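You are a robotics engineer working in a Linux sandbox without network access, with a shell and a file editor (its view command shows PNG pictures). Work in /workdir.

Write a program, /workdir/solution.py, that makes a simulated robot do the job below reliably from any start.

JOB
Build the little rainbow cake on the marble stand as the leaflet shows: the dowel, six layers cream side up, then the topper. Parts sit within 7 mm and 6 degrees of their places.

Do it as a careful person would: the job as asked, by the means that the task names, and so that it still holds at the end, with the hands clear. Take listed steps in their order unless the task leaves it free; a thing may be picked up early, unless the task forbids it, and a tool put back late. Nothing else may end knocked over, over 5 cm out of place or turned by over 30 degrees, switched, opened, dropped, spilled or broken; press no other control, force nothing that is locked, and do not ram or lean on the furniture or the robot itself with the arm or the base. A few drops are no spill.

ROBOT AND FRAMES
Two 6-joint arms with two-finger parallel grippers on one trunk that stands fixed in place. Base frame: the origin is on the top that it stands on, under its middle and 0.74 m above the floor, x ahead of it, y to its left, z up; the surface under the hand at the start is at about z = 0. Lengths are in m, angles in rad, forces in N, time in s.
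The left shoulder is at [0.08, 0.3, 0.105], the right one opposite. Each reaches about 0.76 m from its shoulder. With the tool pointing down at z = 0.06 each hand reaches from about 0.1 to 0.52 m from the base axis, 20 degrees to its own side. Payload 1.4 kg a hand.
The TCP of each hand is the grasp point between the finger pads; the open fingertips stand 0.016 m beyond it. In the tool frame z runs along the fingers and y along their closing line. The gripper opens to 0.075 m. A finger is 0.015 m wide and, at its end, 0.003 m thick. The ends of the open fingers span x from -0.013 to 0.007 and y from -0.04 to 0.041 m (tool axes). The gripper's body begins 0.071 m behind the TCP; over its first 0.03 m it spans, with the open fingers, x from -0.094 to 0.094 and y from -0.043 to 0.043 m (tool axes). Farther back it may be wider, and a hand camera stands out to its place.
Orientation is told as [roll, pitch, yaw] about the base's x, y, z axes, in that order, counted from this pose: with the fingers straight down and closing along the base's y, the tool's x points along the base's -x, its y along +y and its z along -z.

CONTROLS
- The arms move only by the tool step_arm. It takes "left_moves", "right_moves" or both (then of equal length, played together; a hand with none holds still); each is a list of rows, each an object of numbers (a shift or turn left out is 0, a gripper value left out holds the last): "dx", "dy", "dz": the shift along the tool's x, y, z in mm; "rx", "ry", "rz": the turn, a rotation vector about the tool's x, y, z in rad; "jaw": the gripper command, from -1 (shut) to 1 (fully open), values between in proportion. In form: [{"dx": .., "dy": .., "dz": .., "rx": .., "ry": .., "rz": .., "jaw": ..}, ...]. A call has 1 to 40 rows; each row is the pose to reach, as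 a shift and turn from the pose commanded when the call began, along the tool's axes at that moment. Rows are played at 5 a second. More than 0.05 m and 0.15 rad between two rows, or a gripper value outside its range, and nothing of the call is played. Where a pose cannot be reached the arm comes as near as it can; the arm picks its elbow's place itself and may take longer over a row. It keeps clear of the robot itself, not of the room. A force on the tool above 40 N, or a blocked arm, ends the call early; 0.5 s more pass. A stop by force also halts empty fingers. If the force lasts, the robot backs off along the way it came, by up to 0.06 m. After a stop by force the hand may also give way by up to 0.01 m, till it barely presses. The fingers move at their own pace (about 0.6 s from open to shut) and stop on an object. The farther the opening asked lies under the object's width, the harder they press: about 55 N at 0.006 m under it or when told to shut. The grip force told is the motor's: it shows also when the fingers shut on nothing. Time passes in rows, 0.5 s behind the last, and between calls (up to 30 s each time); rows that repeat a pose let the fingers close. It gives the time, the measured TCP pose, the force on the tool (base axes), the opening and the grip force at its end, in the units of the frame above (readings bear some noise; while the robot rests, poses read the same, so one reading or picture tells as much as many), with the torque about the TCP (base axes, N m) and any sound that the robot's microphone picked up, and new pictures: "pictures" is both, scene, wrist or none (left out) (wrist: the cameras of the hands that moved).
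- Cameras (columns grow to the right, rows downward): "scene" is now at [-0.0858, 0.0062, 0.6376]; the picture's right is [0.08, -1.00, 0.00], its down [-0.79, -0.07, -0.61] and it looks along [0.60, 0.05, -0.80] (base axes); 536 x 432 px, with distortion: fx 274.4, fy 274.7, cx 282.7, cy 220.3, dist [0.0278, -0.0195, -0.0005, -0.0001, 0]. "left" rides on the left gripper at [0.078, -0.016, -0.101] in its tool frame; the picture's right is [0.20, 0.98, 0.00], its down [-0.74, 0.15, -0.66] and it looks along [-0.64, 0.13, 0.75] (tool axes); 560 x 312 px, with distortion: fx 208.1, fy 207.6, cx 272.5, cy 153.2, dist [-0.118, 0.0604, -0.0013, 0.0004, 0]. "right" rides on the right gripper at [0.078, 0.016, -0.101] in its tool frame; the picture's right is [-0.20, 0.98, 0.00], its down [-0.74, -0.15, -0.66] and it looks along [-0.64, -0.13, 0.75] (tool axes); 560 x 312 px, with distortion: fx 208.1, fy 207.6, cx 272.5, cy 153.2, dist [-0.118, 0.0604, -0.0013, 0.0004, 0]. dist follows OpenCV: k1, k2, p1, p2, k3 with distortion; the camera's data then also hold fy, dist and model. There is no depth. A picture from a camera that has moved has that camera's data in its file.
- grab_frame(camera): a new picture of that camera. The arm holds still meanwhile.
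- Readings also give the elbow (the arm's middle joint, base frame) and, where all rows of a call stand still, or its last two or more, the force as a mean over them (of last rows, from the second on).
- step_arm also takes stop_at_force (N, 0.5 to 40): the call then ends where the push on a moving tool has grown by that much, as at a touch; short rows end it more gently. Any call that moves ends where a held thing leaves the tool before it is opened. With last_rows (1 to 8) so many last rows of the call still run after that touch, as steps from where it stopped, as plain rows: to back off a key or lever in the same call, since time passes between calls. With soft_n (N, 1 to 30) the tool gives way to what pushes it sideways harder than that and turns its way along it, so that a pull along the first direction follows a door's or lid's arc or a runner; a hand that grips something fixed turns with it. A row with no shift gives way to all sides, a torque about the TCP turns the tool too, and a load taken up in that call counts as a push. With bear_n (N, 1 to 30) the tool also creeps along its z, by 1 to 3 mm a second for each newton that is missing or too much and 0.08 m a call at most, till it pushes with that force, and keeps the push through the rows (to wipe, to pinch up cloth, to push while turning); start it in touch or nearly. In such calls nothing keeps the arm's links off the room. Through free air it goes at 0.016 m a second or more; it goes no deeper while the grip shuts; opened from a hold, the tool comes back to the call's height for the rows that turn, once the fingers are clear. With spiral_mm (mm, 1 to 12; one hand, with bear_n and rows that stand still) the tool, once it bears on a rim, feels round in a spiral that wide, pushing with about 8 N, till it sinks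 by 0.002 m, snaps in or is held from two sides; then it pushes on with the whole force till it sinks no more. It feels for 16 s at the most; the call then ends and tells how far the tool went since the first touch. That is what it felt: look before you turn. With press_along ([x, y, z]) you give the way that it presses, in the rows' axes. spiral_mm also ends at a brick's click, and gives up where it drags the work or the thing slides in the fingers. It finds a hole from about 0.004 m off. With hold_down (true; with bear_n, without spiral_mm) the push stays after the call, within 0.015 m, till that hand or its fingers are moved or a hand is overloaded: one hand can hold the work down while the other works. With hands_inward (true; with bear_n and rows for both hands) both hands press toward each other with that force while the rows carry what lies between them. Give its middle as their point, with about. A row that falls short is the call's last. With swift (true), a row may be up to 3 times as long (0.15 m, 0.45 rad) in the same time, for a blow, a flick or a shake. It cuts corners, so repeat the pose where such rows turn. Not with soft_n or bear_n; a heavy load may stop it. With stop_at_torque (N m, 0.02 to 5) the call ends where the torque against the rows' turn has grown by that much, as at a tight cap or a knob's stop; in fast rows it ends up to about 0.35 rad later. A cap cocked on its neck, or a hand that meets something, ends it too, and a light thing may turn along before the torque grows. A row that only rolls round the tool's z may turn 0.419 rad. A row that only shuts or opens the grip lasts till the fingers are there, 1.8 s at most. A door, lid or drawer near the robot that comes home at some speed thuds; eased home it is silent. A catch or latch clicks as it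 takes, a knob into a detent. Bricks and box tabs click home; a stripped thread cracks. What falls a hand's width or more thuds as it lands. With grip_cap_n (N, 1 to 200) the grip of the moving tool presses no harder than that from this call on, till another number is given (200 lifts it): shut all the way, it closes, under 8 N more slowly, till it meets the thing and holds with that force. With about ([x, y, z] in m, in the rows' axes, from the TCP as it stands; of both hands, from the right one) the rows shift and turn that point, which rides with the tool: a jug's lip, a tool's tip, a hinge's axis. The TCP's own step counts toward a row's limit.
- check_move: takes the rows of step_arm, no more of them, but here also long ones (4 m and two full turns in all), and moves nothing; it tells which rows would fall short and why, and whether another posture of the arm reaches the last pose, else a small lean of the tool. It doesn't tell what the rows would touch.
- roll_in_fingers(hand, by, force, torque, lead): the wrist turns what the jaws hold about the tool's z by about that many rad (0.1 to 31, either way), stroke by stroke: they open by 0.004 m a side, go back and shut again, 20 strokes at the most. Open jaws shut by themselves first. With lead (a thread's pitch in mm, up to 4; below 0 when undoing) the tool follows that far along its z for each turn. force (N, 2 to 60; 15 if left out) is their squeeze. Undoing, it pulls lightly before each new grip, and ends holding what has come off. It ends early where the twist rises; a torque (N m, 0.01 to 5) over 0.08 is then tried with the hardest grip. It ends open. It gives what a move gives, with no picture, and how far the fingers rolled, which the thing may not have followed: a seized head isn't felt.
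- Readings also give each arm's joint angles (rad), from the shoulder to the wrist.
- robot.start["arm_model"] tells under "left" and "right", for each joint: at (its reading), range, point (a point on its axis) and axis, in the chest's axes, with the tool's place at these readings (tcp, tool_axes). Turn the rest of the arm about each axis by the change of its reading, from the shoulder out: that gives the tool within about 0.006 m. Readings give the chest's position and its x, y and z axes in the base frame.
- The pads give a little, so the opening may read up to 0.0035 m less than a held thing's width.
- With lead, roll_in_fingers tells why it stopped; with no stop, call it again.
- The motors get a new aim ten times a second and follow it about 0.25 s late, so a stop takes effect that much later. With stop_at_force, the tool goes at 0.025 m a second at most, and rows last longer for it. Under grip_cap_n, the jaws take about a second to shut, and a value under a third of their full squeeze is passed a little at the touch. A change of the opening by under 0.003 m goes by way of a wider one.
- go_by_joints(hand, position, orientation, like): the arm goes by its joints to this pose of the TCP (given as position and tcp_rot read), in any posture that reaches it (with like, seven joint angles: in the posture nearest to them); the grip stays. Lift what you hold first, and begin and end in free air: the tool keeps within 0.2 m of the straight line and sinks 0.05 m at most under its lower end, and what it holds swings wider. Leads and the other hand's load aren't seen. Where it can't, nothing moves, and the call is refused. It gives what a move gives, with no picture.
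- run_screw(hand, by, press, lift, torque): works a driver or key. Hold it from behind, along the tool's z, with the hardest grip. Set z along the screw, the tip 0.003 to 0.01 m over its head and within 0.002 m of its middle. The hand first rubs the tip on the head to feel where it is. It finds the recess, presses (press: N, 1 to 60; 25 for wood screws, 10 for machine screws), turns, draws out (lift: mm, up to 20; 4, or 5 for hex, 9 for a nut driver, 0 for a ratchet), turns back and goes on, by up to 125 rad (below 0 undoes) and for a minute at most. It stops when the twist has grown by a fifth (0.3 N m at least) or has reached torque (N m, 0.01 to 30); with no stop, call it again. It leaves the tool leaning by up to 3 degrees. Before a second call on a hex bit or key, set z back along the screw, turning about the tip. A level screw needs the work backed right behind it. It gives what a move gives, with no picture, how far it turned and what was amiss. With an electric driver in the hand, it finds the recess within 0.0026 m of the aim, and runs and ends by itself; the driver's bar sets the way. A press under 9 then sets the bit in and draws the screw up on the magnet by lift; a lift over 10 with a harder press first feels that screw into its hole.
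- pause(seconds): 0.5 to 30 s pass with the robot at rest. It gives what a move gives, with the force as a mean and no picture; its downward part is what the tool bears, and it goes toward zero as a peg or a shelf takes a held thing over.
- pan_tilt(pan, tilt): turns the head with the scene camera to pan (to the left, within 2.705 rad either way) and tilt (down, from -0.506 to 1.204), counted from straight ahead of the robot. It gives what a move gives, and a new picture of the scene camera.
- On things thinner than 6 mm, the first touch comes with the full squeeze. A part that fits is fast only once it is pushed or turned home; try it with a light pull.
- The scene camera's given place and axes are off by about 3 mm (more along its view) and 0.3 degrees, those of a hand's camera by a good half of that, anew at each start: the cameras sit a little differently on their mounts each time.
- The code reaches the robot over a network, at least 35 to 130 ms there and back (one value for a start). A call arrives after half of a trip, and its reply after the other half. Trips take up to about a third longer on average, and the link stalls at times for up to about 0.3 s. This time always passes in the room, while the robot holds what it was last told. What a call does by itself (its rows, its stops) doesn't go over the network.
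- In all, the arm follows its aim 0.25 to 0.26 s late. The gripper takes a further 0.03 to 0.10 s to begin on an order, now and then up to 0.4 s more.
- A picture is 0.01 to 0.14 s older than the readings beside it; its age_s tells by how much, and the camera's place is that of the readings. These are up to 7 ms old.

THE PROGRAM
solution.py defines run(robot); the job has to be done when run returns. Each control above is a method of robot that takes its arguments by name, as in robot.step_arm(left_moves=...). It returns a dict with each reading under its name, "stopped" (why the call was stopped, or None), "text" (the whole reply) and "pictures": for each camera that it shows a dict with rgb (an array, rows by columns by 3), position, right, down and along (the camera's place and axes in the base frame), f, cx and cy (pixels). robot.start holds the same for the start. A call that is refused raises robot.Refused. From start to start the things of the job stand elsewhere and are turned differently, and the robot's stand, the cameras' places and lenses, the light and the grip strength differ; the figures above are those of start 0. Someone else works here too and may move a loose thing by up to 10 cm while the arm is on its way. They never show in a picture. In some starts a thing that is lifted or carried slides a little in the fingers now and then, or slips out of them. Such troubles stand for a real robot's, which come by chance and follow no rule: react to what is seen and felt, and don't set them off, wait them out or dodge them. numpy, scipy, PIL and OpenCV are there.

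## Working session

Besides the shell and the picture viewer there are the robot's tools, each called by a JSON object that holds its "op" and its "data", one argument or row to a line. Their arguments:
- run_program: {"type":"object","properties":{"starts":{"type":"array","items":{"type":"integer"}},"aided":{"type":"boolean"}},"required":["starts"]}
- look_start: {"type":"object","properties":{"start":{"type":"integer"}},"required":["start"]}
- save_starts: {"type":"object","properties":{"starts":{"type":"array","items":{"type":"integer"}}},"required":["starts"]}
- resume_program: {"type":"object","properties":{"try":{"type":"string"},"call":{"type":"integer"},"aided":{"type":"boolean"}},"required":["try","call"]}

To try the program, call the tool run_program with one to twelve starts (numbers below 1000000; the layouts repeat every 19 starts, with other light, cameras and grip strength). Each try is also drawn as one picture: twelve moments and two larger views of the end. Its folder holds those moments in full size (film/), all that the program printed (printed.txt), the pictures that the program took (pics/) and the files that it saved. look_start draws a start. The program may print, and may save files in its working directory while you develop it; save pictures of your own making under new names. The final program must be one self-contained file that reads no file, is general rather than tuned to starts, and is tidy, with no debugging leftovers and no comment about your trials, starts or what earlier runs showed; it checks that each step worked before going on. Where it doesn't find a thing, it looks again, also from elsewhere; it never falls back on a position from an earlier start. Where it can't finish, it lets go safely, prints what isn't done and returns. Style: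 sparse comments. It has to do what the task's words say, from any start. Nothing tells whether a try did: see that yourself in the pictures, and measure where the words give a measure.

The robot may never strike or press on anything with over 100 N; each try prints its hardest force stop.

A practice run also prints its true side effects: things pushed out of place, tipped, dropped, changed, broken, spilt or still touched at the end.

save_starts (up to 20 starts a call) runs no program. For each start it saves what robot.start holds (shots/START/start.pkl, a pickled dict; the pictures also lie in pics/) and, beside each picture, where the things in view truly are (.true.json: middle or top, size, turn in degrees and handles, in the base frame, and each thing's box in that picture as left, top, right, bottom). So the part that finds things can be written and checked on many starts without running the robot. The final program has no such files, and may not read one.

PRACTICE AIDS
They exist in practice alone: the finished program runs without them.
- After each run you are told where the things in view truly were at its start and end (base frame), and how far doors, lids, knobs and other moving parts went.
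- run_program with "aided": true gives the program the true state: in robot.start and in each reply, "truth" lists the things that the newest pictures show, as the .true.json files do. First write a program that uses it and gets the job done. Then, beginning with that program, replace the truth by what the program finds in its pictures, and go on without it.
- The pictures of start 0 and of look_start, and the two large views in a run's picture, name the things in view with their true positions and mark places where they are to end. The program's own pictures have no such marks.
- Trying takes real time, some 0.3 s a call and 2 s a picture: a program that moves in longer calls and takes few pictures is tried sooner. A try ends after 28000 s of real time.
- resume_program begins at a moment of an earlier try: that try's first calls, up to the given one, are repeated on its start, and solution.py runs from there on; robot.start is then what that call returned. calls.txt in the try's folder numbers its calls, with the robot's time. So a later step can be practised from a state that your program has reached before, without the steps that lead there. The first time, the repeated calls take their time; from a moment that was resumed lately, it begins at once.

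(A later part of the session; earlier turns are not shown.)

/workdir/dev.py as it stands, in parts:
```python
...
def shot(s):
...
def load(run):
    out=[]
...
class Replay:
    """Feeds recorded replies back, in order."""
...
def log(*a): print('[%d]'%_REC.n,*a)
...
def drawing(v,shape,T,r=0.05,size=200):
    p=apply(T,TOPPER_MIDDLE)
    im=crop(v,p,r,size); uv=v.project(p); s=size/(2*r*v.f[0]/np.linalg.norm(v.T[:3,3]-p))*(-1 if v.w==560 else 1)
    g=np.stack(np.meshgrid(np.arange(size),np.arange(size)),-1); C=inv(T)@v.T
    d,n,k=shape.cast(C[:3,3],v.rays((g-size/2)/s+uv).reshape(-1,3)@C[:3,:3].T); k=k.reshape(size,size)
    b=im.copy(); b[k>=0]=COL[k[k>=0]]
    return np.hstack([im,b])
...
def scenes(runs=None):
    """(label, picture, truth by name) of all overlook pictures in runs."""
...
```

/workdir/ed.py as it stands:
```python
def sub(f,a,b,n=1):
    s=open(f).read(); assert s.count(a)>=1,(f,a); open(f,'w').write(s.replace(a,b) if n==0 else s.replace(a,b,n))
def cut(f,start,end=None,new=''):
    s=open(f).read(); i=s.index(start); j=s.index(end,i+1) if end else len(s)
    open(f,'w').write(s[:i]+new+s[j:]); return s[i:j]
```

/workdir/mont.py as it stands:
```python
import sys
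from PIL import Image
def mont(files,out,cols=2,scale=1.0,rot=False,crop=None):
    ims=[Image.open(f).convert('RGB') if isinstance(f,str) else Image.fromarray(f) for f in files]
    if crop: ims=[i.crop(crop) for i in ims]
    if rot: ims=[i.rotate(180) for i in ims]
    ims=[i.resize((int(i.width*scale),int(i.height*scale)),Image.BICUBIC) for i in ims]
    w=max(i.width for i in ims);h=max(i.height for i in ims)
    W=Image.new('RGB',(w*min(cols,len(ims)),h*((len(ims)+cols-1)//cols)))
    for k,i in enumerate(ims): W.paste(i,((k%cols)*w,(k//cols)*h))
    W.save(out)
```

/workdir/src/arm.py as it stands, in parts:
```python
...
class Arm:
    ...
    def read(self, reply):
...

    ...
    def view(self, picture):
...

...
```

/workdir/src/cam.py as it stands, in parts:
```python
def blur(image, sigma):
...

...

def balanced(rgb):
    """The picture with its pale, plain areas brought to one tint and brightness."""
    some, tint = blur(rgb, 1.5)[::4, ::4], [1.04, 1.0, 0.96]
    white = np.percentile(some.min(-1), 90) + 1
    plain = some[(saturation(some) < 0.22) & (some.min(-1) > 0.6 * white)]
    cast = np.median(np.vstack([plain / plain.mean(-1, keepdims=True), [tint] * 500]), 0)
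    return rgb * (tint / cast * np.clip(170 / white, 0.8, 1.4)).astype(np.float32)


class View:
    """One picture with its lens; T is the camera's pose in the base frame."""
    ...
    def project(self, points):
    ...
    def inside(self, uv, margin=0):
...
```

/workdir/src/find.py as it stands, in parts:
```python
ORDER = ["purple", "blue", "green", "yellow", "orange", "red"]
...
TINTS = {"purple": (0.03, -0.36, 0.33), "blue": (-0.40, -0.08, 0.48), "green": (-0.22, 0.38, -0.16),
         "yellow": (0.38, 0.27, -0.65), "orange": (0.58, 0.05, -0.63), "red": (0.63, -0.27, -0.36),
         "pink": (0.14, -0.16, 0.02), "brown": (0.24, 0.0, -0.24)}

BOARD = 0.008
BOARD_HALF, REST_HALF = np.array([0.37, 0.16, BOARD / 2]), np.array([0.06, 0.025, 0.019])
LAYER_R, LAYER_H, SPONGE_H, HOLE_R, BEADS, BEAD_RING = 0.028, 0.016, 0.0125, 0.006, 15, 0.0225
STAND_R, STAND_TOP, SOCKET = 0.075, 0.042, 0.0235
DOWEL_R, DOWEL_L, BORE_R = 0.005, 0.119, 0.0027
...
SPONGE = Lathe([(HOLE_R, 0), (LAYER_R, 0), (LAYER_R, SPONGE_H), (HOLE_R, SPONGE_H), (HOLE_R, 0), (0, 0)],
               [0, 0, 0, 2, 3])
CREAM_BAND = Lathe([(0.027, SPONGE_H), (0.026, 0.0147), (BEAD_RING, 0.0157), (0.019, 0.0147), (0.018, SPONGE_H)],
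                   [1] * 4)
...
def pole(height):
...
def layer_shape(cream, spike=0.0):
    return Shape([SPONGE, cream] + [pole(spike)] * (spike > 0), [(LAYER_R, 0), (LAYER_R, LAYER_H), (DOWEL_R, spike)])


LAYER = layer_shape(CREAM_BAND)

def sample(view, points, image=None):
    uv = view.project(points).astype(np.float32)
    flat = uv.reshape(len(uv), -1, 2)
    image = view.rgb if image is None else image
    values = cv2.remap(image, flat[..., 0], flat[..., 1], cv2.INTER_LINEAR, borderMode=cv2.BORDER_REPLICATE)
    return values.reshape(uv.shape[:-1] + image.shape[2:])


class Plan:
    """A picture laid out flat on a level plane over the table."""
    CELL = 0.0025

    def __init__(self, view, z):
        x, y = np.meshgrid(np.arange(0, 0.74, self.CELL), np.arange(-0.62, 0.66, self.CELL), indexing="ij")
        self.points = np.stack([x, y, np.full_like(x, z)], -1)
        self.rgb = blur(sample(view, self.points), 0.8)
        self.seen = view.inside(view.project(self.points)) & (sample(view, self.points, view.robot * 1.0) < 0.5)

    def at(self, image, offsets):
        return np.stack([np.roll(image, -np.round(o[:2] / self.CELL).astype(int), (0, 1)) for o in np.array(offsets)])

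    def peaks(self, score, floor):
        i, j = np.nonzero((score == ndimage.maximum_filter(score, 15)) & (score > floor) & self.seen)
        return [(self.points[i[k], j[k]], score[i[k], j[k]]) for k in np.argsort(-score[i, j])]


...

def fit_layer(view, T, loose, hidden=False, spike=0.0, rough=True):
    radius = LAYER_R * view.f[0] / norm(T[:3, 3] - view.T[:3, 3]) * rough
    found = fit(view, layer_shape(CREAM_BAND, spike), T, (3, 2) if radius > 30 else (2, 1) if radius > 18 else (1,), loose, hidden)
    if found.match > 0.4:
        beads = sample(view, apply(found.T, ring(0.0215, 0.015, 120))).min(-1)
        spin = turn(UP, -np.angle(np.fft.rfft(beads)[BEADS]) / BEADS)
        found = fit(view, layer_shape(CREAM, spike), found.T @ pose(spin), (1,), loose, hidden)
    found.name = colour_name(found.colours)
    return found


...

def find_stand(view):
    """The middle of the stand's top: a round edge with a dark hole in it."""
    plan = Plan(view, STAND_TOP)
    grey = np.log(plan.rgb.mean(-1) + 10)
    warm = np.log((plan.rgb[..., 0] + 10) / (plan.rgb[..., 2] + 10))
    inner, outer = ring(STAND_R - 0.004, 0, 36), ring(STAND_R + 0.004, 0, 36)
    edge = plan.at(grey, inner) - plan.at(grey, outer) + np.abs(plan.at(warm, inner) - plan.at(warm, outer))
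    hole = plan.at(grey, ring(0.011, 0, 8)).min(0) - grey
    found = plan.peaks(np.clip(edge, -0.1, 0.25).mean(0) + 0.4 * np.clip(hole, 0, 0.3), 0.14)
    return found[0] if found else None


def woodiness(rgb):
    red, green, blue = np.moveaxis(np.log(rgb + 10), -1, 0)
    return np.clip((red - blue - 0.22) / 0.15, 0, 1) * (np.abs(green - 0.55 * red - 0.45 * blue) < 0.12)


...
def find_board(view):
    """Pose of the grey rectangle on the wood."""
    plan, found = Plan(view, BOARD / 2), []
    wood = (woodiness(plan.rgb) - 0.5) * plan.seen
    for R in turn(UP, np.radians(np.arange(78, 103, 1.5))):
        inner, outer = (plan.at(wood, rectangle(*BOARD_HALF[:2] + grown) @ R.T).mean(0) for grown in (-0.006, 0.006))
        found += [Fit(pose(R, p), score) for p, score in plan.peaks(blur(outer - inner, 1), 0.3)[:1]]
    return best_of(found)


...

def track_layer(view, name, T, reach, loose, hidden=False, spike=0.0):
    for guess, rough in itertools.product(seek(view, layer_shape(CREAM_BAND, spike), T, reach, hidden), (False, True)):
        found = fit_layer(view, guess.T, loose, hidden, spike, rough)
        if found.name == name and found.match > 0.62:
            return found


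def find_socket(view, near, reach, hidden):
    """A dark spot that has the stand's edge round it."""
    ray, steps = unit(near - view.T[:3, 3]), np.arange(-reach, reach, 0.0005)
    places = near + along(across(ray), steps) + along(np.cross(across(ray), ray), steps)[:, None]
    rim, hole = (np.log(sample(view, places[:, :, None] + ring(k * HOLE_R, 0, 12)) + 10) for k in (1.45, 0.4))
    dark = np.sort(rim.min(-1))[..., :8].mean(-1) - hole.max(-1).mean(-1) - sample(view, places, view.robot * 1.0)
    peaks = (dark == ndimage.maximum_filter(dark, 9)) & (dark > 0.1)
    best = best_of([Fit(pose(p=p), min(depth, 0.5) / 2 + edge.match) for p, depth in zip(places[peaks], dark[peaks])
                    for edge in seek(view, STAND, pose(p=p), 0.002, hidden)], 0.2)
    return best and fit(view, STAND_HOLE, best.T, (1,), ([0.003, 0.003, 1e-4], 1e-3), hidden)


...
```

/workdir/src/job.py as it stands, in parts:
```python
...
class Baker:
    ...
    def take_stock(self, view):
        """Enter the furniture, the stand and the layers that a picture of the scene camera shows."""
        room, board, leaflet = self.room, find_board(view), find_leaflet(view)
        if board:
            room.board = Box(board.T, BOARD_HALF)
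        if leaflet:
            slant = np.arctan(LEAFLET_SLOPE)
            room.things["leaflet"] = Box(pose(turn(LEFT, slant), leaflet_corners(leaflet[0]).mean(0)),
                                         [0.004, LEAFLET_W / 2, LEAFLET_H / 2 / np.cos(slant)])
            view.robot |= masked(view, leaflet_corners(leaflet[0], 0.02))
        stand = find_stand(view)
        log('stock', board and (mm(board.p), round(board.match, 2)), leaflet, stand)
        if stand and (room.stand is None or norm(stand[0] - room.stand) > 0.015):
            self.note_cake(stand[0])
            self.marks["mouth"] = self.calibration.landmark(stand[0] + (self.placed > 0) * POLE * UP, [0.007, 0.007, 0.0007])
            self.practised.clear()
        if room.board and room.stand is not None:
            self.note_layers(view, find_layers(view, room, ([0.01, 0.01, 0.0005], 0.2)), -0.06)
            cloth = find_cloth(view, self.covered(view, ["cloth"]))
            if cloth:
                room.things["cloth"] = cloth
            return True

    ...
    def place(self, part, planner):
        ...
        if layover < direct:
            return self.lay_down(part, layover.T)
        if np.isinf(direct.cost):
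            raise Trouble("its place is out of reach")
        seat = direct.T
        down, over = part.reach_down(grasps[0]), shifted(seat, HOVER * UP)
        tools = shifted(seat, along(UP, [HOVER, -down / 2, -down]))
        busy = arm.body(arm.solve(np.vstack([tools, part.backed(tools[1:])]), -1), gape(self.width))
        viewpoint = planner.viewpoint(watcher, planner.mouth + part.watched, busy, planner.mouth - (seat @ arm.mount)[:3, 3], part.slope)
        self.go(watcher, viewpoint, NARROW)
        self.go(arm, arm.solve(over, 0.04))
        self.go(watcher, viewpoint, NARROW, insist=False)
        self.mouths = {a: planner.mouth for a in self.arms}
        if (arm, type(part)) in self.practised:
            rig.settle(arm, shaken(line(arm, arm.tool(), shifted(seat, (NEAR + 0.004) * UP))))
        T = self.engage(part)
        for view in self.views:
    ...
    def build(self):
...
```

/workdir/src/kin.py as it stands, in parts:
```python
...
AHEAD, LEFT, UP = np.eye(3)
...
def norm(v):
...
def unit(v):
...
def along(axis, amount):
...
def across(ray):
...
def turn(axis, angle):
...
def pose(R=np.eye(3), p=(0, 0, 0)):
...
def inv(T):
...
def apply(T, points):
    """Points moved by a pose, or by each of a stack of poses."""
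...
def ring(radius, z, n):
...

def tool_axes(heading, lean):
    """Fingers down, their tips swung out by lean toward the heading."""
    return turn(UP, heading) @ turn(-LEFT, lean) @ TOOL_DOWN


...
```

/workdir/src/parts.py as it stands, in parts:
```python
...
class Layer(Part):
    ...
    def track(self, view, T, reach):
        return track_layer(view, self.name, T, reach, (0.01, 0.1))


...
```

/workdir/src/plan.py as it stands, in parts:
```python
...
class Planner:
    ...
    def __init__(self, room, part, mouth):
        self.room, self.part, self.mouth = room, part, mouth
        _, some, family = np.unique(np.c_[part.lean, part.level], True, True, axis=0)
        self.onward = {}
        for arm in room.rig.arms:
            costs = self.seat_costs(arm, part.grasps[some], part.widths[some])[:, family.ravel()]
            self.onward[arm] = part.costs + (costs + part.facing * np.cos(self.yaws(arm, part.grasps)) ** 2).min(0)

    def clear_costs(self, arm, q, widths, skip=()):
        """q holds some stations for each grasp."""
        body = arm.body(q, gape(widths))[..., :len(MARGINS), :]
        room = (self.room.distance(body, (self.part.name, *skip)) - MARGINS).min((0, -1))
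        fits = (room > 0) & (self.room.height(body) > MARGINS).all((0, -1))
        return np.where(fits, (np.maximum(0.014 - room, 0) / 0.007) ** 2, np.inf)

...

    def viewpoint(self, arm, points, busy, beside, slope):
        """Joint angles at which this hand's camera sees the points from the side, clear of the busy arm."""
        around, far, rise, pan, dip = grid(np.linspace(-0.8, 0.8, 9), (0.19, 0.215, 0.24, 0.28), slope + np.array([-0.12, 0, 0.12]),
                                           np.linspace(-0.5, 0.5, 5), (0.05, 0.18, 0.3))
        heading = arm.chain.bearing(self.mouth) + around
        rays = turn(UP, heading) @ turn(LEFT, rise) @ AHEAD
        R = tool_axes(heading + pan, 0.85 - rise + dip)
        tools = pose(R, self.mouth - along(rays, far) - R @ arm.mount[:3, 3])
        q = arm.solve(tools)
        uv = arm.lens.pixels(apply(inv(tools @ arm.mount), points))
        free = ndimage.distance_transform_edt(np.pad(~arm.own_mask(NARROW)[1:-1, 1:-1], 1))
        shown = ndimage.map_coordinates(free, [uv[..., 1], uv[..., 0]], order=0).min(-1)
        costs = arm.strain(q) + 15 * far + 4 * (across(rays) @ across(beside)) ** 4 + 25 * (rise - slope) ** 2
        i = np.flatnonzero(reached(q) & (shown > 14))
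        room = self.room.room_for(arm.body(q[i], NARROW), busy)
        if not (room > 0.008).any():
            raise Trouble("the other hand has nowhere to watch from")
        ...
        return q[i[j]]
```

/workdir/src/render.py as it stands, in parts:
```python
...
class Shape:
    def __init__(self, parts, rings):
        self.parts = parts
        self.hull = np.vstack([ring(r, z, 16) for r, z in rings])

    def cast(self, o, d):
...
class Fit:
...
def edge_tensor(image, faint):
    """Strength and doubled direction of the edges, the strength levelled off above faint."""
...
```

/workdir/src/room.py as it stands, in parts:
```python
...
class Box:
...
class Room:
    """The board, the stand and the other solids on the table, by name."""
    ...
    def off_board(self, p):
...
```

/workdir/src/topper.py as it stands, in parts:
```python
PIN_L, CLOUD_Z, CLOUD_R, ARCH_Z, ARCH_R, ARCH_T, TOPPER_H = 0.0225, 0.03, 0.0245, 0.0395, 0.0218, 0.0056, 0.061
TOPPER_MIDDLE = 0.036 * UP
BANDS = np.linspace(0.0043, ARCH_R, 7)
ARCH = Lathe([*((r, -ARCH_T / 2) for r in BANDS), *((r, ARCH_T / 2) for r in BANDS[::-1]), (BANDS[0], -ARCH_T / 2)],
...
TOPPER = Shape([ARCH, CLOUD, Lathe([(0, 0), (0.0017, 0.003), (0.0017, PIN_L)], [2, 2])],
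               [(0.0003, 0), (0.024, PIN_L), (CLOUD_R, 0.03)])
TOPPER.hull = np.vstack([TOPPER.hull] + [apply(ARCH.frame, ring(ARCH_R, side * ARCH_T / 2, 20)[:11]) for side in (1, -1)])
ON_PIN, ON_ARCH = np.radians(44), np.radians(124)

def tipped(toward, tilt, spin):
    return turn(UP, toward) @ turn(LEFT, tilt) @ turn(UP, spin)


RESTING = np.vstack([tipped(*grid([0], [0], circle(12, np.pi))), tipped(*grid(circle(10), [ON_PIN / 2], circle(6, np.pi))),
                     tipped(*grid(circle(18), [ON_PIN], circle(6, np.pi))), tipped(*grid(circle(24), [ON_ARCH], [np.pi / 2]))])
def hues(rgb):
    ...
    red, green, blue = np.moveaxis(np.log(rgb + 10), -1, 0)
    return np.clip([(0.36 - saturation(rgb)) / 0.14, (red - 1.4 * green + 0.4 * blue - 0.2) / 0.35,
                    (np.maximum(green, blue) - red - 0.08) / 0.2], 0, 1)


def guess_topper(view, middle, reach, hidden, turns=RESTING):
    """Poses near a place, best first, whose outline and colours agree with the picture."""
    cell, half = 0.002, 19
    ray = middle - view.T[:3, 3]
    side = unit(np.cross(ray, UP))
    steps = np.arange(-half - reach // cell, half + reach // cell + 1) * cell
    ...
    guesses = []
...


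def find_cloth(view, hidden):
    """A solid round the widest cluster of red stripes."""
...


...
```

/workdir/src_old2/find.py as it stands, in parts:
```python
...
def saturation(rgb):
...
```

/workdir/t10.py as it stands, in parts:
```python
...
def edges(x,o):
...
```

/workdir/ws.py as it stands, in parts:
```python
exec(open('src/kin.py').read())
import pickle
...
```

```bash
cd /workdir && python3 - <<'E'
from ed import *
cut('src/find.py','def find_stand','def woodiness','''def find_stand(view, room):
    """The middle of the stand's top: pale and plain, with a round edge."""
    plan = Plan(view, STAND_TOP)
    grey = np.log(plan.rgb.mean(-1) + 10)
    warm = np.log((plan.rgb[..., 0] + 10) / (plan.rgb[..., 2] + 10))
    pale = (saturation(plan.rgb) < 0.25) & (plan.rgb.min(-1) > 90)
    inner, outer = ring(STAND_R - 0.004, 0, 36), ring(STAND_R + 0.004, 0, 36)
    edge = plan.at(grey, inner) - plan.at(grey, outer) + np.abs(plan.at(warm, inner) - plan.at(warm, outer))
    edge = np.where(plan.at(pale, inner), np.tanh(edge / 0.12), -0.5) * plan.at(plan.seen, outer)
    found = plan.peaks(edge.mean(0) * (room.off_board(plan.points) < 0), 0.55)
    return found and Fit(pose(p=found[0][0]), found[0][1])


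''')
E
cat > t34.py <<'E'
from dev import *
items=[(f's{s}',shot(s)[0]['pictures']['scene'],shot(s)[1]) for s in range(19)]+scenes()
keep=Plan.peaks
for lab,p,T in items:
    if 'marble cake stand' not in T: continue
    v=View(p); c=np.array(T['marble cake stand']['centre']); room=Room(None); Plan.peaks=keep; bd=find_board(v); room.board=Box(bd.T if bd else pose(turn(UP,np.pi/2),T['grey backdrop board']['centre']),BOARD_HALF)
    def pk(s,score,floor): globals()['P']=keep(s,score,0); return keep(s,score,floor)
    Plan.peaks=pk; find_stand(v,room)
    print(lab,bd and round(float(bd.match),2),[(round(float(s),2),round(1000*norm((q-c)[:2]))) for q,s in P[:2]])
E
python3 t34.py | paste - - - | cut -c1-200
```

```text
s0 0.61 [(0.95, 4), (0.5, 265)]	s1 0.55 [(0.93, 7), (0.44, 279)]	s2 0.54 [(0.94, 3), (0.41, 275)]
s3 0.44 [(0.95, 4), (0.41, 165)]	s4 0.44 [(0.95, 4), (0.44, 290)]	s5 0.49 [(0.95, 8), (0.44, 161)]
s6 0.43 [(0.89, 11), (0.5, 306)]	s7 0.47 [(0.94, 1), (0.44, 280)]	s8 0.5 [(0.95, 5), (0.42, 169)]
s9 0.48 [(0.89, 6), (0.6, 264)]	s10 0.47 [(0.94, 5), (0.41, 201)]	s11 0.53 [(0.86, 5), (0.42, 154)]
s12 0.47 [(0.99, 8), (0.43, 278)]	s13 0.48 [(0.95, 1), (0.46, 291)]	s14 0.6 [(0.9, 11), (0.45, 269)]
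s15 0.44 [(0.89, 4), (0.4, 257)]	s16 0.42 [(0.93, 7), (0.43, 182)]	s17 0.41 [(0.87, 4), (0.49, 178)]
s18 0.43 [(0.86, 5), (0.48, 275)]	008_start11:9 0.51 [(0.85, 5), (0.39, 258)]	008_start16:9 0.46 [(0.91, 4), (0.47, 290)]
008_start2:9 0.59 [(0.9, 3), (0.42, 278)]	009_start4:3 0.46 [(0.92, 4), (0.46, 289)]	009_start8:3 0.51 [(0.94, 5), (0.41, 303)]
010_start4:3 0.46 [(0.92, 4), (0.46, 289)]	010_start8:3 0.5 [(0.94, 5), (0.41, 169)]	011_start4:3 0.45 [(0.92, 4), (0.45, 301)]
011_start8:3 0.5 [(0.94, 5), (0.4, 303)]	012_start8:3 0.5 [(0.94, 5), (0.4, 169)]	013_start8:3 0.5 [(0.94, 5), (0.4, 168)]
013_start8:52 0.49 [(0.93, 5), (0.41, 168)]	013_start8:77 0.49 [(0.93, 5), (0.41, 261)]	016_start21:3 0.43 [(0.93, 5), (0.42, 288)]
016_start21:30 0.44 [(0.93, 5), (0.4, 288)]	016_start23:3 0.4 [(0.9, 5), (0.48, 156)]	016_start23:79 0.41 [(0.9, 5), (0.5, 306)]
017_start21:3 0.43 [(0.92, 5), (0.46, 306)]	017_start21:190 0.49 [(0.73, 3), (0.44, 306)]	017_start21:200 0.5 [(0.72, 6), (0.47, 302)]
017_start23:3 0.4 [(0.9, 5), (0.48, 306)]	017_start23:100 0.41 [(0.85, 5), (0.49, 306)]	017_start23:101 0.41 [(0.85, 5), (0.49, 306)]
```

```bash
cd /workdir && cp -r src src_bak1 && python3 - <<'E'
from ed import *
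sub('src/find.py','(room.off_board(plan.points) < 0), 0.55)','(room.off_board(plan.points) < 0), 0.62)')
sub('src/find.py','plan.peaks(blur(outer - inner, 1), 0.3)','plan.peaks(blur(outer - inner, 1), 0.22)')
# shapes know their middle and their groups of paints
sub('src/render.py','''    def __init__(self, parts, rings):
        self.parts = parts
''','''    """groups lists the paints that are plain, of a first hue, of a second hue and of any other."""

    def __init__(self, parts, rings, middle=None, groups=None):
        self.parts, self.middle, self.groups = parts, middle, groups
''')
sub('src/find.py','''    return Shape([SPONGE, cream] + [pole(spike)] * (spike > 0), [(LAYER_R, 0), (LAYER_R, LAYER_H), (DOWEL_R, spike)])
''','''    return Shape([SPONGE, cream] + [pole(spike)] * (spike > 0), [(LAYER_R, 0), (LAYER_R, LAYER_H), (DOWEL_R, spike)],
                 LAYER_H / 2 * UP, ((1, 4), (0, 2), (), ()))
''')
sub('src/topper.py','''(CLOUD_R, 0.03)])
TOPPER.hull''','''(CLOUD_R, 0.03)], 0.036 * UP, ((0, 1), (8,), (3, 4, 5), (6, 7)))
TOPPER.hull''')
sub('src/topper.py','TOPPER_MIDDLE = 0.036 * UP\n','')
cut('src/topper.py','def guess_topper','def find_cloth','''def guess_topper(view, middle, reach, hidden, turns=RESTING):
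    return guess_poses(view, TOPPER, hues, middle, turns, reach, hidden)


''')
sub('src/topper.py','(0.36 - saturation(rgb)) / 0.14','plainness(rgb)')
sub('src/cam.py','def balanced','''def plainness(rgb):
    return np.clip((0.36 - saturation(rgb)) / 0.14, 0, 1)


def balanced''')
sub('src/topper.py','TOPPER_MIDDLE','TOPPER.middle',0); sub('src/parts.py','TOPPER_MIDDLE','TOPPER.middle',0); sub('dev.py','TOPPER_MIDDLE','shape.middle',0)
s=cut('src/find.py','def sample','class Plan','')
open('src/cam.py','a').write('\n\n'+s.rstrip()+'\n')
s=cut('src/topper.py','def tipped','RESTING =','')
sub('src/kin.py','def tool_axes',s+'def tool_axes')
open('src/render.py','a').write('''

def guess_poses(view, shape, hues, middle, turns, reach, hidden):
    """Poses near a place, best first, whose outline and colours agree with the picture."""
    cell, half = 0.002, 19
    ray = middle - view.T[:3, 3]
    steps = np.arange(-half - reach // cell, half + reach // cell + 1) * cell
    plane = middle + along(across(ray), steps) + along(np.cross(unit(ray), across(ray)), steps)[:, None]
    pixel = norm(ray) / view.f[0] / cell
    rgb = sample(view, plane, blur(view.rgb, max(0.5 / pixel, 0.3)))
    free = (sample(view, plane, (view.robot | hidden) * 1.0) < 0.5) & view.inside(view.project(plane))
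    shown = (np.vstack([hues(rgb), edge_tensor(np.log(rgb + 25), 0.06)[1:], [free]]) * free).astype(np.float32)
    inner = np.abs(steps) < (half + 0.5) * cell
    rays = unit(plane[inner][:, inner] - view.T[:3, 3])
    guesses = []
    for R in turns:
        paint = shape.cast(shape.middle - ray @ R, rays.reshape(-1, 3) @ R)[2].reshape(rays.shape[:2])
        kinds = blur(np.stack([np.isin(paint, k) for k in shape.groups], -1).astype(np.float32), max(0.7 * pixel, 0.6))
        white, first, second, other = np.moveaxis(kinds, -1, 0)
        _, *edges = 0.8 * edge_tensor(kinds, 0.2)
        plain = 0.5 * (white - first - other)
        drawn = [plain, 2 * first - white, 2 * second - white, 2 * edges[0], 2 * edges[1],
                 -0.8 * np.maximum(plain, 0) - 0.7 * (first ** 2 + second ** 2) - edges[0] ** 2 - edges[1] ** 2]
        score = sum(cv2.matchTemplate(a, b.astype(np.float32), cv2.TM_CCORR) for a, b in zip(shown, drawn))
        i, j = np.unravel_index(score.argmax(), score.shape)
        guesses.append(Fit(pose(R, plane[i + half, j + half] - R @ shape.middle), match=score[i, j]))
    return sorted(guesses, key=lambda guess: -guess.match)
''')
sub('src/find.py','def fit_layer','''def shade(rgb, name):
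    """How much each pixel has of this sponge's colour."""
    tints, k = np.array(list(TINTS.values())), list(TINTS).index(name)
    shares = np.log((rgb + 3) / CREAM_CAST) @ unit(tints).T
    own = shares[..., k] - 8 * (shares[..., :len(ORDER)].max(-1) - shares[..., k])
    return np.clip((own / norm(tints[k]) - 0.4) / 0.3, 0, 1)


def guess_layer(view, name, middle, turns, reach, hidden, spike=0.0):
    def hues(rgb):
        return [plainness(rgb), shade(rgb, name), np.zeros(rgb.shape[:2])]

    return guess_poses(view, layer_shape(CREAM_BAND, spike), hues, middle, turns, reach, hidden)


def fit_layer''')
sub('src/find.py','\nBOARD = 0.008','CREAM_CAST = np.array([1.07, 1.01, 0.92])\n\nBOARD = 0.008')
E
cat > t35.py <<'E'
from dev import *
ims=[]
COLS={'purple':(140,40,180),'blue':(0,60,255),'green':(0,200,0),'yellow':(255,255,0),'orange':(255,140,0),'red':(255,0,0)}
def show(p):
    v=View(p); o=sum(shade(blur(v.rgb,.6),n)[...,None]*np.array(c) for n,c in COLS.items())
    for im in (v.rgb,o):
        im=np.clip(im,0,255).astype(np.uint8); im=im[::-1,::-1] if v.w==560 else cv2.resize(im[40:340],(560,312))
        ims.append(np.ascontiguousarray(im))
for run,ns in (('017_start23',(96,100)),('017_start21',(175,190)),('013_start8',(77,)),('008_start16',(9,))):
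    R=load(run)
    for n in ns: show(list(R[n][2]['pictures'].values())[0])
mont(ims,'v/a.png',4,.85)
E
python3 t35.py
```

```text
(no output)
```

View /workdir/v/a.png

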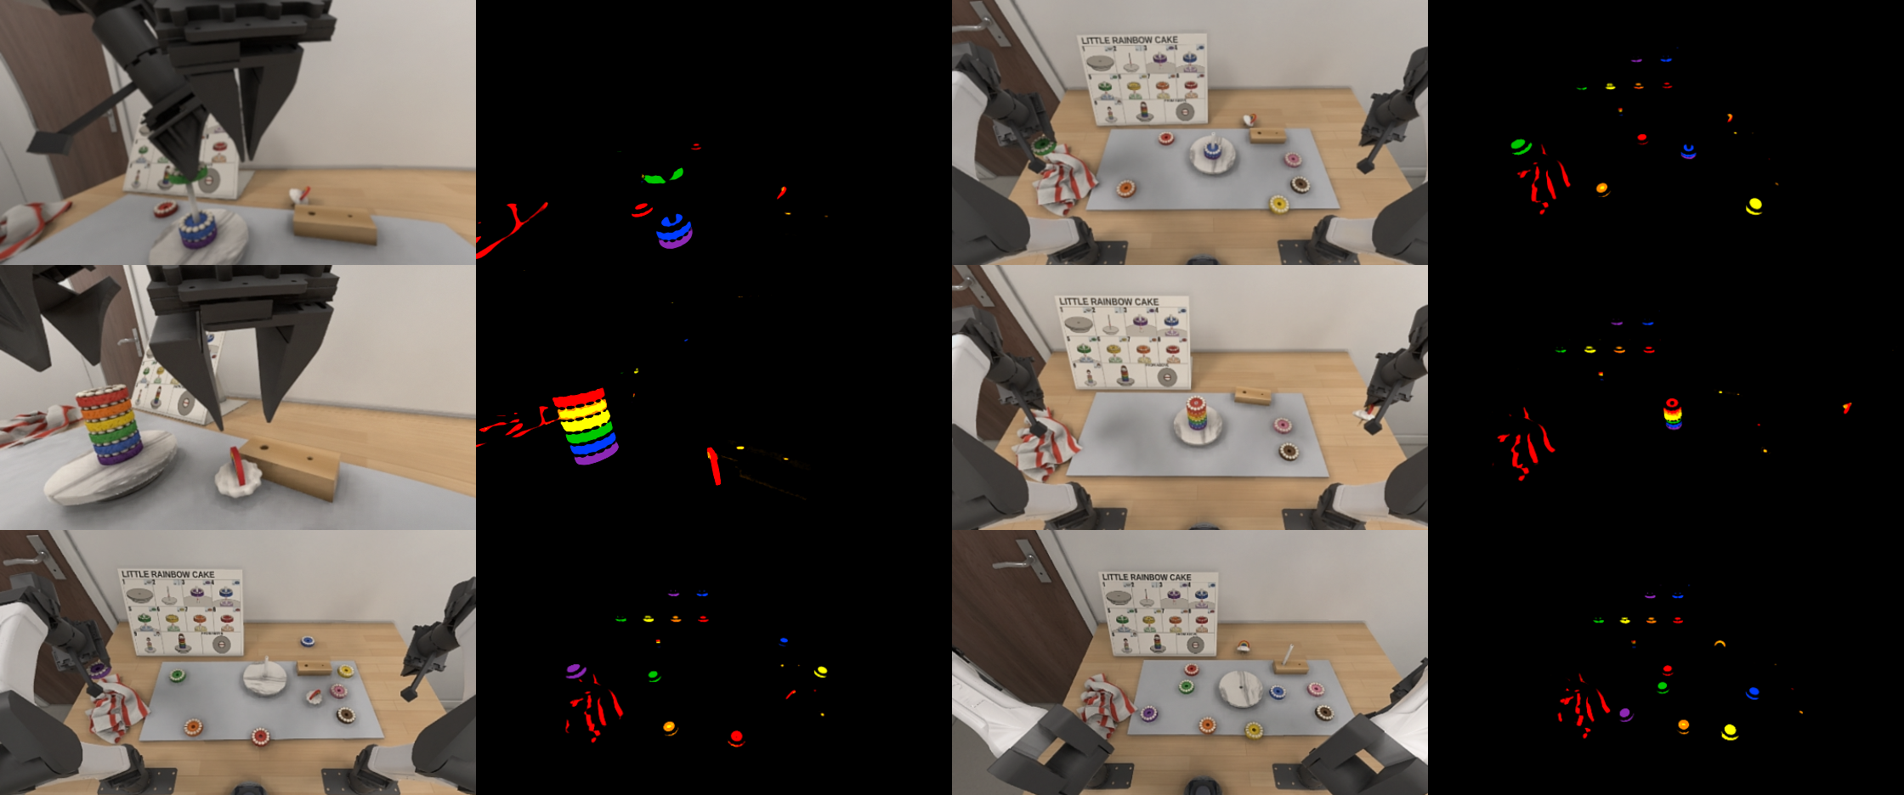

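```bash
cd /workdir && python3 - <<'E'
from ed import *
sub('src/find.py','''    own = shares[..., k] - 8 * (shares[..., :len(ORDER)].max(-1) - shares[..., k])
    return np.clip((own / norm(tints[k]) - 0.4) / 0.3, 0, 1)
''','''    own, most = shares[..., k], np.maximum(shares.max(-1), 0.01)
    return np.clip(np.minimum((own / norm(tints[k]) - 0.4) / 0.3, (own / most - 0.975) / 0.02), 0, 1)
''')
sub('src/find.py','tints, k = np.array(list(TINTS.values())), list(TINTS).index(name)','tints, k = np.array([TINTS[n] for n in ORDER]), ORDER.index(name)')
cut('src/find.py','def track_layer','def find_socket','''def track_layer(view, name, T, reach, loose, hidden=False, spike=0.0):
    guess = guess_layer(view, name, apply(T, LAYER.middle), [T[:3, :3]], reach, hidden, spike)[0]
    log('      guess', name, round(guess.match))
    for rough in (False, True) * bool(guess.match > 20):
        found = fit_layer(view, guess.T, loose, hidden, spike, rough)
        if found.match > 0.6 and shade(np.abs(found.colours.get(0, CREAM_CAST)), name):
            return found


''')
E
cat > rp.py <<'E'
from dev import *
r=Replay(sys.argv[1],int(sys.argv[2]) if len(sys.argv)>2 else 10**9)
b=Baker(r)
try: b.build()
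except Replay.End as e: print('END',e)
E
sed -i 's/stand = find_stand(view)/stand = room.board and find_stand(view, room)/; s/norm(stand\[0\] - room.stand)/norm(stand.p - room.stand)/; s/self.note_cake(stand\[0\])/self.note_cake(stand.p)/; s/landmark(stand\[0\] + /landmark(stand.p + /; s/leaflet, stand)$/leaflet, stand and (mm(stand.p), round(stand.match, 2)))/' src/job.py
(python3 rp.py 017_start21 173 > rp21.txt 2>&1 &) ; python3 rp.py 017_start23 97 > rp23.txt 2>&1; sleep 25; for f in rp21.txt rp23.txt; do grep "guess \|held\|in line\|END\|rror\|TROUBLE\|confirm" $f | sed 's/np\.[a-z]*[0-9]*//g; s/, /,/g' | cut -c1-130 | tail -n +8 | awk '/guess/{printf "%s:%s ",$3,$4; next}{print}' | tail -n 46; done
```

```text
[30]    in line left (-1.1,-33.6,-11.9,(0.3))
[31]    in line right (-0.9,-1.3,-11.8,(0.23))
[35] confirm left [0.0,-1.6,-0.3] ('TRUE',[341,20,78],0,-58.0)
purple:438 purple:451 [44]    left held [340.5,23.1,178.5] [-79.5,48.0,995.7] 0.76 mouth [344.9,13.5,133.8] [1.3,1.7,1000.0] 0.28
purple:144 [45]    right held [338.0,28.1,174.3] [-21.5,9.3,999.7] 0.91 mouth [339.5,24.6,139.1] [-7.1,3.8,1000.0] 0.28
purple:441 [47]    left held [340.1,19.1,153.5] [-63.1,47.1,996.9] 0.78 mouth [340.7,17.3,138.9] [1.2,1.6,1000.0] 0.28
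purple:117 [48]    right held [340.0,23.6,149.3] [5.6,9.8,999.9] 0.86 mouth [339.9,24.4,139.1] [-5.3,2.9,1000.0] 0.36
purple:407 [50]    left held [338.5,20.1,152.0] [-61.0,41.1,997.3] 0.78 mouth [339.2,18.4,140.3] [1.2,1.6,1000.0] 0.27
purple:121 [51]    right held [337.7,21.1,148.7] [27.7,16.6,999.5] 0.83 mouth [340.4,24.2,139.1] [-5.3,2.9,1000.0] 0.34
purple:392 [53]    in line left (-0.1,4.4,-7.5,(0.73))
purple:137 [54]    in line right (0.7,44.6,-11.2,(0.91))
purple:414 [58] confirm right [-6.1,-6.2,2.4] ('TRUE',[340,21,50],0,0.0)
blue:447 blue:384 purple:90 [67]    right held [342.7,16.4,171.5] [4.8,-5.3,1000.0] 0.84 mouth [339.0,22.1,137.0] [-19.9,14.5,999.7] 0.89
blue:216 purple:405 [68]    left held [342.1,10.9,171.1] [22.3,50.3,998.5] 0.91 mouth [338.9,24.5,140.6] [-14.3,13.2,999.8] 0.88
blue:374 purple:195 [70]    right held [339.1,23.6,148.3] [-22.1,-15.1,999.6] 0.86 mouth [337.3,22.1,138.3] [-17.1,-1.2,999.9] 0.84
blue:181 purple:366 [71]    left held [340.1,16.0,146.4] [15.8,20.0,999.7] 0.86 mouth [339.4,23.2,138.2] [-20.2,27.6,999.4] 0.89
blue:174 [73]    in line left (-1.4,-53.5,-16.8,(0.85))
blue:314 [74]    in line right (0.6,-4.8,-12.4,(0.86))
blue:396 [78] confirm left [1.6,2.3,1.4] ('TRUE',[341,22,66],0,153.0)
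green:461 green:452 green:460 blue:335 [90]    left held [339.2,23.6,149.8] [-47.3,45.5,997.8] 0.8 mouth [340.7,24.2,138.1] [0.8,23.0,999.7] 0.85
green:173 blue:312 [91]    right held [338.5,20.5,149.4] [2.8,-6.4,1000.0] 0.9 mouth [339.1,20.0,139.2] [-20.7,-11.3,999.7] 0.87
green:463 blue:333 [93]    left held [339.4,25.5,147.0] [-55.7,43.2,997.5] 0.8 mouth [339.6,23.4,138.7] [-6.7,27.7,999.6] 0.83
green:165 blue:290 [94]    right held [337.4,19.5,147.2] [31.2,9.8,999.5] 0.87 mouth [339.7,20.4,138.6] [-20.4,-12.3,999.7] 0.86
green:451 blue:301 [96]    left held [339.5,25.5,151.2] [-70.6,47.7,996.4] 0.8 mouth [340.0,24.0,138.5] [-0.5,26.9,999.6] 0.84
green:181 blue:303 [97]    right held [339.5,21.5,150.4] [-13.0,29.0,999.5] 0.86 mouth [339.7,20.5,138.2] [-23.2,-17.6,999.6] 0.86
green:409 [99]    in line left (-1.3,8.2,-10.9,(0.76))
green:174 [100]    in line right (0.7,43.4,-12.3,(0.93))
green:390 [104] confirm right [-3.7,-4.7,3.6] ('TRUE',[340,23,82],0,175.0)
yellow:519 yellow:533 yellow:477 yellow:462 green:378 [118]    right held [337.2,22.5,151.2] [-53.2,-42.5,997.7] 0.75 mouth [335.7,22.0,140.2] [-29.3,-17.6,999.4] 0.82
yellow:292 green:335 [119]    left held [338.6,16.7,144.0] [28.0,38.8,998.9] 0.82 mouth [338.0,24.0,134.7] [-10.9,22.1,999.7] 0.84
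yellow:280 [121]    in line left (-1.4,-76.8,-18.7,(0.83))
yellow:382 [122]    in line right (-0.2,-0.7,-13.6,(0.77))
yellow:402 [126] confirm left [0.4,4.6,3.3] ('TRUE',[342,23,98],0,95.0)
orange:487 END 134 step_arm
[34]    right held [369.0,-30.0,51.4] [-0.8,1.1,1000.0] 0.17 mouth [368.6,-29.9,42.8] [-0.0,0.1,1000.0] 0.97
[35]    left held [368.5,-31.4,55.9] [4.8,3.2,1000.0] 0.34 mouth [367.4,-32.5,47.3] [-0.1,-0.0,1000.0] 0.96
[37]    in line left (1.2,-64.7,-11.3,(0.31))
[38]    in line right (-1.2,18.5,-11.3,(0.08))
[42] confirm left [3.0,-7.4,0.0] ('TRUE',[361,-33,78],0,-62.0)
purple:376 purple:374 purple:366 [53]    left held [364.6,-33.4,175.3] [-3.0,22.0,999.8] 0.86 mouth [367.6,-34.1,137.3] [2.7,3.0,1000.0] 0.24
purple:213 [54]    right held [364.6,-31.7,172.9] [14.3,-31.4,999.4] 0.93 mouth [366.9,-28.5,136.3] [5.7,-1.6,1000.0] 0.31
purple:369 [56]    left held [364.8,-30.7,149.1] [-28.2,15.0,999.5] 0.86 mouth [366.0,-33.0,138.7] [4.0,4.5,1000.0] 0.31
purple:193 [57]    right held [365.3,-30.3,147.1] [-7.7,-12.4,999.9] 0.93 mouth [366.5,-28.4,136.3] [3.9,-1.0,1000.0] 0.34
purple:345 [59]    in line left (-1.5,4.7,-9.1,(0.86))
purple:191 [60]    in line right (0.0,48.1,-8.5,(0.91))
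purple:434 [64] confirm right [-4.5,-9.1,4.5] ('TRUE',[360,-32,50],0,-104.0)
blue:423 blue:463 purple:200 [74]    right held [365.2,-32.6,176.7] [-74.5,-39.0,996.5] 0.81 mouth [365.1,-30.5,141.3] [-28.3,-3.8,999.6] 0.88
blue:160 purple:386 [75]    left held [362.8,-35.3,170.9] [-12.2,-3.4,999.9] 0.91 mouth [360.8,-28.0,137.8] [-13.8,22.7,999.6] 0.9
blue:439 purple:309 [77]    right held [364.7,-31.3,149.9] [-65.7,-38.7,997.1] 0.79 mouth [363.2,-30.9,142.2] [-20.4,-9.6,999.7] 0.91
blue:119 purple:385 [78]    left held [363.2,-34.0,144.7] [-7.2,21.4,999.7] 0.92 mouth [361.1,-28.5,138.3] [-1.7,7.0,1000.0] 0.89
blue:106 [80]    in line left (-0.9,-75.8,-13.8,(0.8))
blue:391 [81]    in line right (1.9,-12.4,-11.1,(0.79))
blue:357 [85] confirm left [-0.6,1.8,1.4] ('TRUE',[360,-32,66],0,44.0)
green:481 green:444 blue:366 [95]    left held [366.5,-32.3,148.7] [-34.0,45.5,998.4] 0.82 mouth [363.7,-29.1,140.1] [-2.9,21.7,999.8] 0.85
green:109 blue:290 [96]    right held [353.5,-42.8,153.6] [-30.7,-136.9,990.1] 0.83 mouth [365.2,-33.4,136.7] [-5.1,-17.5,999.8] 0.9
END 97 grab_frame
```

```bash
cd /workdir && python3 - <<'E'
from ed import *
sub('src/parts.py','return track_layer(view, self.name, T, reach, (0.01, 0.1))','return track_layer(view, self.name, T, reach, (0.004, 0.1))')
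s=cut('src/plan.py','    def viewpoint',None,'')
s=s.replace('def viewpoint(self, arm, points, busy, beside, slope):','def viewpoint(self, arm, target, points, busy, beside, slope):').replace('self.mouth','target').replace('self.room.','self.').replace('apply(inv(tools @ arm.mount), points)','apply(inv(tools @ arm.mount), target + points)').replace('sees the points from the side,','sees the points round a target from the side,')
open('src/room.py','a').write('\n'+s)
t=open('src/plan.py').read().rstrip()+'\n'; open('src/plan.py','w').write(t)
sub('src/job.py','planner.viewpoint(watcher, planner.mouth + part.watched,','self.room.viewpoint(watcher, planner.mouth, part.watched,')
from dev import *
R=load('017_start21')
for r in R[::-1]:
    for t in r[2].get('truth') or []:
        if 'dowel' in t['name'] and 'cake' in t['name']: print(t); raise SystemExit
E
cat src/exp_base.py | head -40; cat build.sh
```

```text
{'name': 'cake dowel', 'centre': [0.272, -0.074, 0.09], 'size': [0.01, 0.01, 0.119], 'yaw': -46.0, 'tilt': 78, 'foot_top_z': [0.071, 0.11]}
import pickle
np.set_printoptions(precision=4,suppress=True,linewidth=200)
class A0:
    def __init__(s,robot,side):
        s.robot,s.side=robot,side
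        s.c=Chain(robot.start['arm_model'][side],pose(np.array(robot.start['chest axes']).T,robot.start['chest position']))
        s.take(robot.start); s.log=[]
    def take(s,r):
        s.r=r
        s.q=np.array(r[s.side+'_joint angles'])[MOVING]
        s.T=pose(Rotation.from_euler('xyz',r[s.side+'_tcp_rot']).as_matrix()@TOOL_DOWN,r[s.side+'_position'])
        s.F=np.array(r[s.side+'_ft_force'])
        if r['stopped']: print('STOPPED',r['stopped'])
        if 'reach' in r['text']: print([l for l in r['text'].split('\n') if 'reach' in l])
    def gj(s,T):
        r=s.robot.go_by_joints(hand=s.side,position=T[:3,3].tolist(),orientation=Rotation.from_matrix(T[:3,:3]@TOOL_DOWN).as_euler('xyz').tolist())
        s.cmd=T; s.take(r)
    def rows(s,Ts,jaw=None,**k):
        rows=[]
        for T in Ts:
            D=inv(s.cmd)@T; v=rotvec(D[:3,:3])
            row=dict(zip(['dx','dy','dz','rx','ry','rz'],map(float,np.r_[D[:3,3]*1000,v])))
            if jaw is not None: row['jaw']=jaw
            rows.append(row)
        r=s.robot.step_arm(**{s.side+'_moves':rows},**k); s.cmd=Ts[-1]; s.take(r); return r
    def line(s,T,step=0.03,turn=0.1,hold=0,**k):
        D=inv(s.cmd)@T; v=rotvec(D[:3,:3])
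        n=int(max(np.linalg.norm(D[:3,3])/step,np.linalg.norm(v)/turn))+1
        return s.rows([s.cmd@pose(rot(v*i/n),D[:3,3]*i/n) for i in range(1,n+1)]+[T]*hold,**k)
    def at(s,p,lean,dyaw=0):
        return pose(tool_axes(s.c.bearing(p)+dyaw,lean),p)
#!/bin/bash
cd /workdir/src; cat kin.py cam.py render.py find.py $(ls topper.py 2>/dev/null) arm.py room.py parts.py plan.py job.py rec.py $@ > ../solution.py; cd ..; python3 -m py_compile solution.py
```

```bash
cd /workdir && ./build.sh && tail -n 26 src/room.py && grep -n "viewpoint" src/*.py && ls runs | tail -n 4
```

```text
            if lack < best[1]:
                best = spaced(arm, ways[i]), lack
            if lack <= 0:
                break
        return best

    def viewpoint(self, arm, target, points, busy, beside, slope):
        """Joint angles at which this hand's camera sees the points round a target from the side, clear of the busy arm."""
        around, far, rise, pan, dip = grid(np.linspace(-0.8, 0.8, 9), (0.19, 0.215, 0.24, 0.28), slope + np.array([-0.12, 0, 0.12]),
                                           np.linspace(-0.5, 0.5, 5), (0.05, 0.18, 0.3))
        heading = arm.chain.bearing(target) + around
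        rays = turn(UP, heading) @ turn(LEFT, rise) @ AHEAD
        R = tool_axes(heading + pan, 0.85 - rise + dip)
        tools = pose(R, target - along(rays, far) - R @ arm.mount[:3, 3])
        q = arm.solve(tools)
        uv = arm.lens.pixels(apply(inv(tools @ arm.mount), target + points))
        free = ndimage.distance_transform_edt(np.pad(~arm.own_mask(NARROW)[1:-1, 1:-1], 1))
        shown = ndimage.map_coordinates(free, [uv[..., 1], uv[..., 0]], order=0).min(-1)
        costs = arm.strain(q) + 15 * far + 4 * (across(rays) @ across(beside)) ** 4 + 25 * (rise - slope) ** 2
        i = np.flatnonzero(reached(q) & (shown > 14))
        room = self.room_for(arm.body(q[i], NARROW), busy)
        if not (room > 0.008).any():
            raise Trouble("the other hand has nowhere to watch from")
        j = np.argmin(costs[i] + (np.maximum(0.04 - room, 0) / 0.01) ** 2)
        log('viewpoint', arm.side, len(i), [float(x[i[j]].round(2)) for x in (around, far, rise, pan, dip)], 'room', mm(room[j]), 'cos', (across(rays[i[j]]) @ across(beside)).round(2))
        return q[i[j]]
src/job.py:321:        viewpoint = self.room.viewpoint(watcher, planner.mouth, part.watched, busy, planner.mouth - (seat @ arm.mount)[:3, 3], part.slope)
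src/job.py:322:        self.go(watcher, viewpoint, NARROW)
src/job.py:324:        self.go(watcher, viewpoint, NARROW, insist=False)
src/room.py:90:    def viewpoint(self, arm, target, points, busy, beside, slope):
src/room.py:108:        log('viewpoint', arm.side, len(i), [float(x[i[j]].round(2)) for x in (around, far, rise, pan, dip)], 'room', mm(room[j]), 'cos', (across(rays[i[j]]) @ across(beside)).round(2))
016_start21
016_start23
017_start21
017_start23
```

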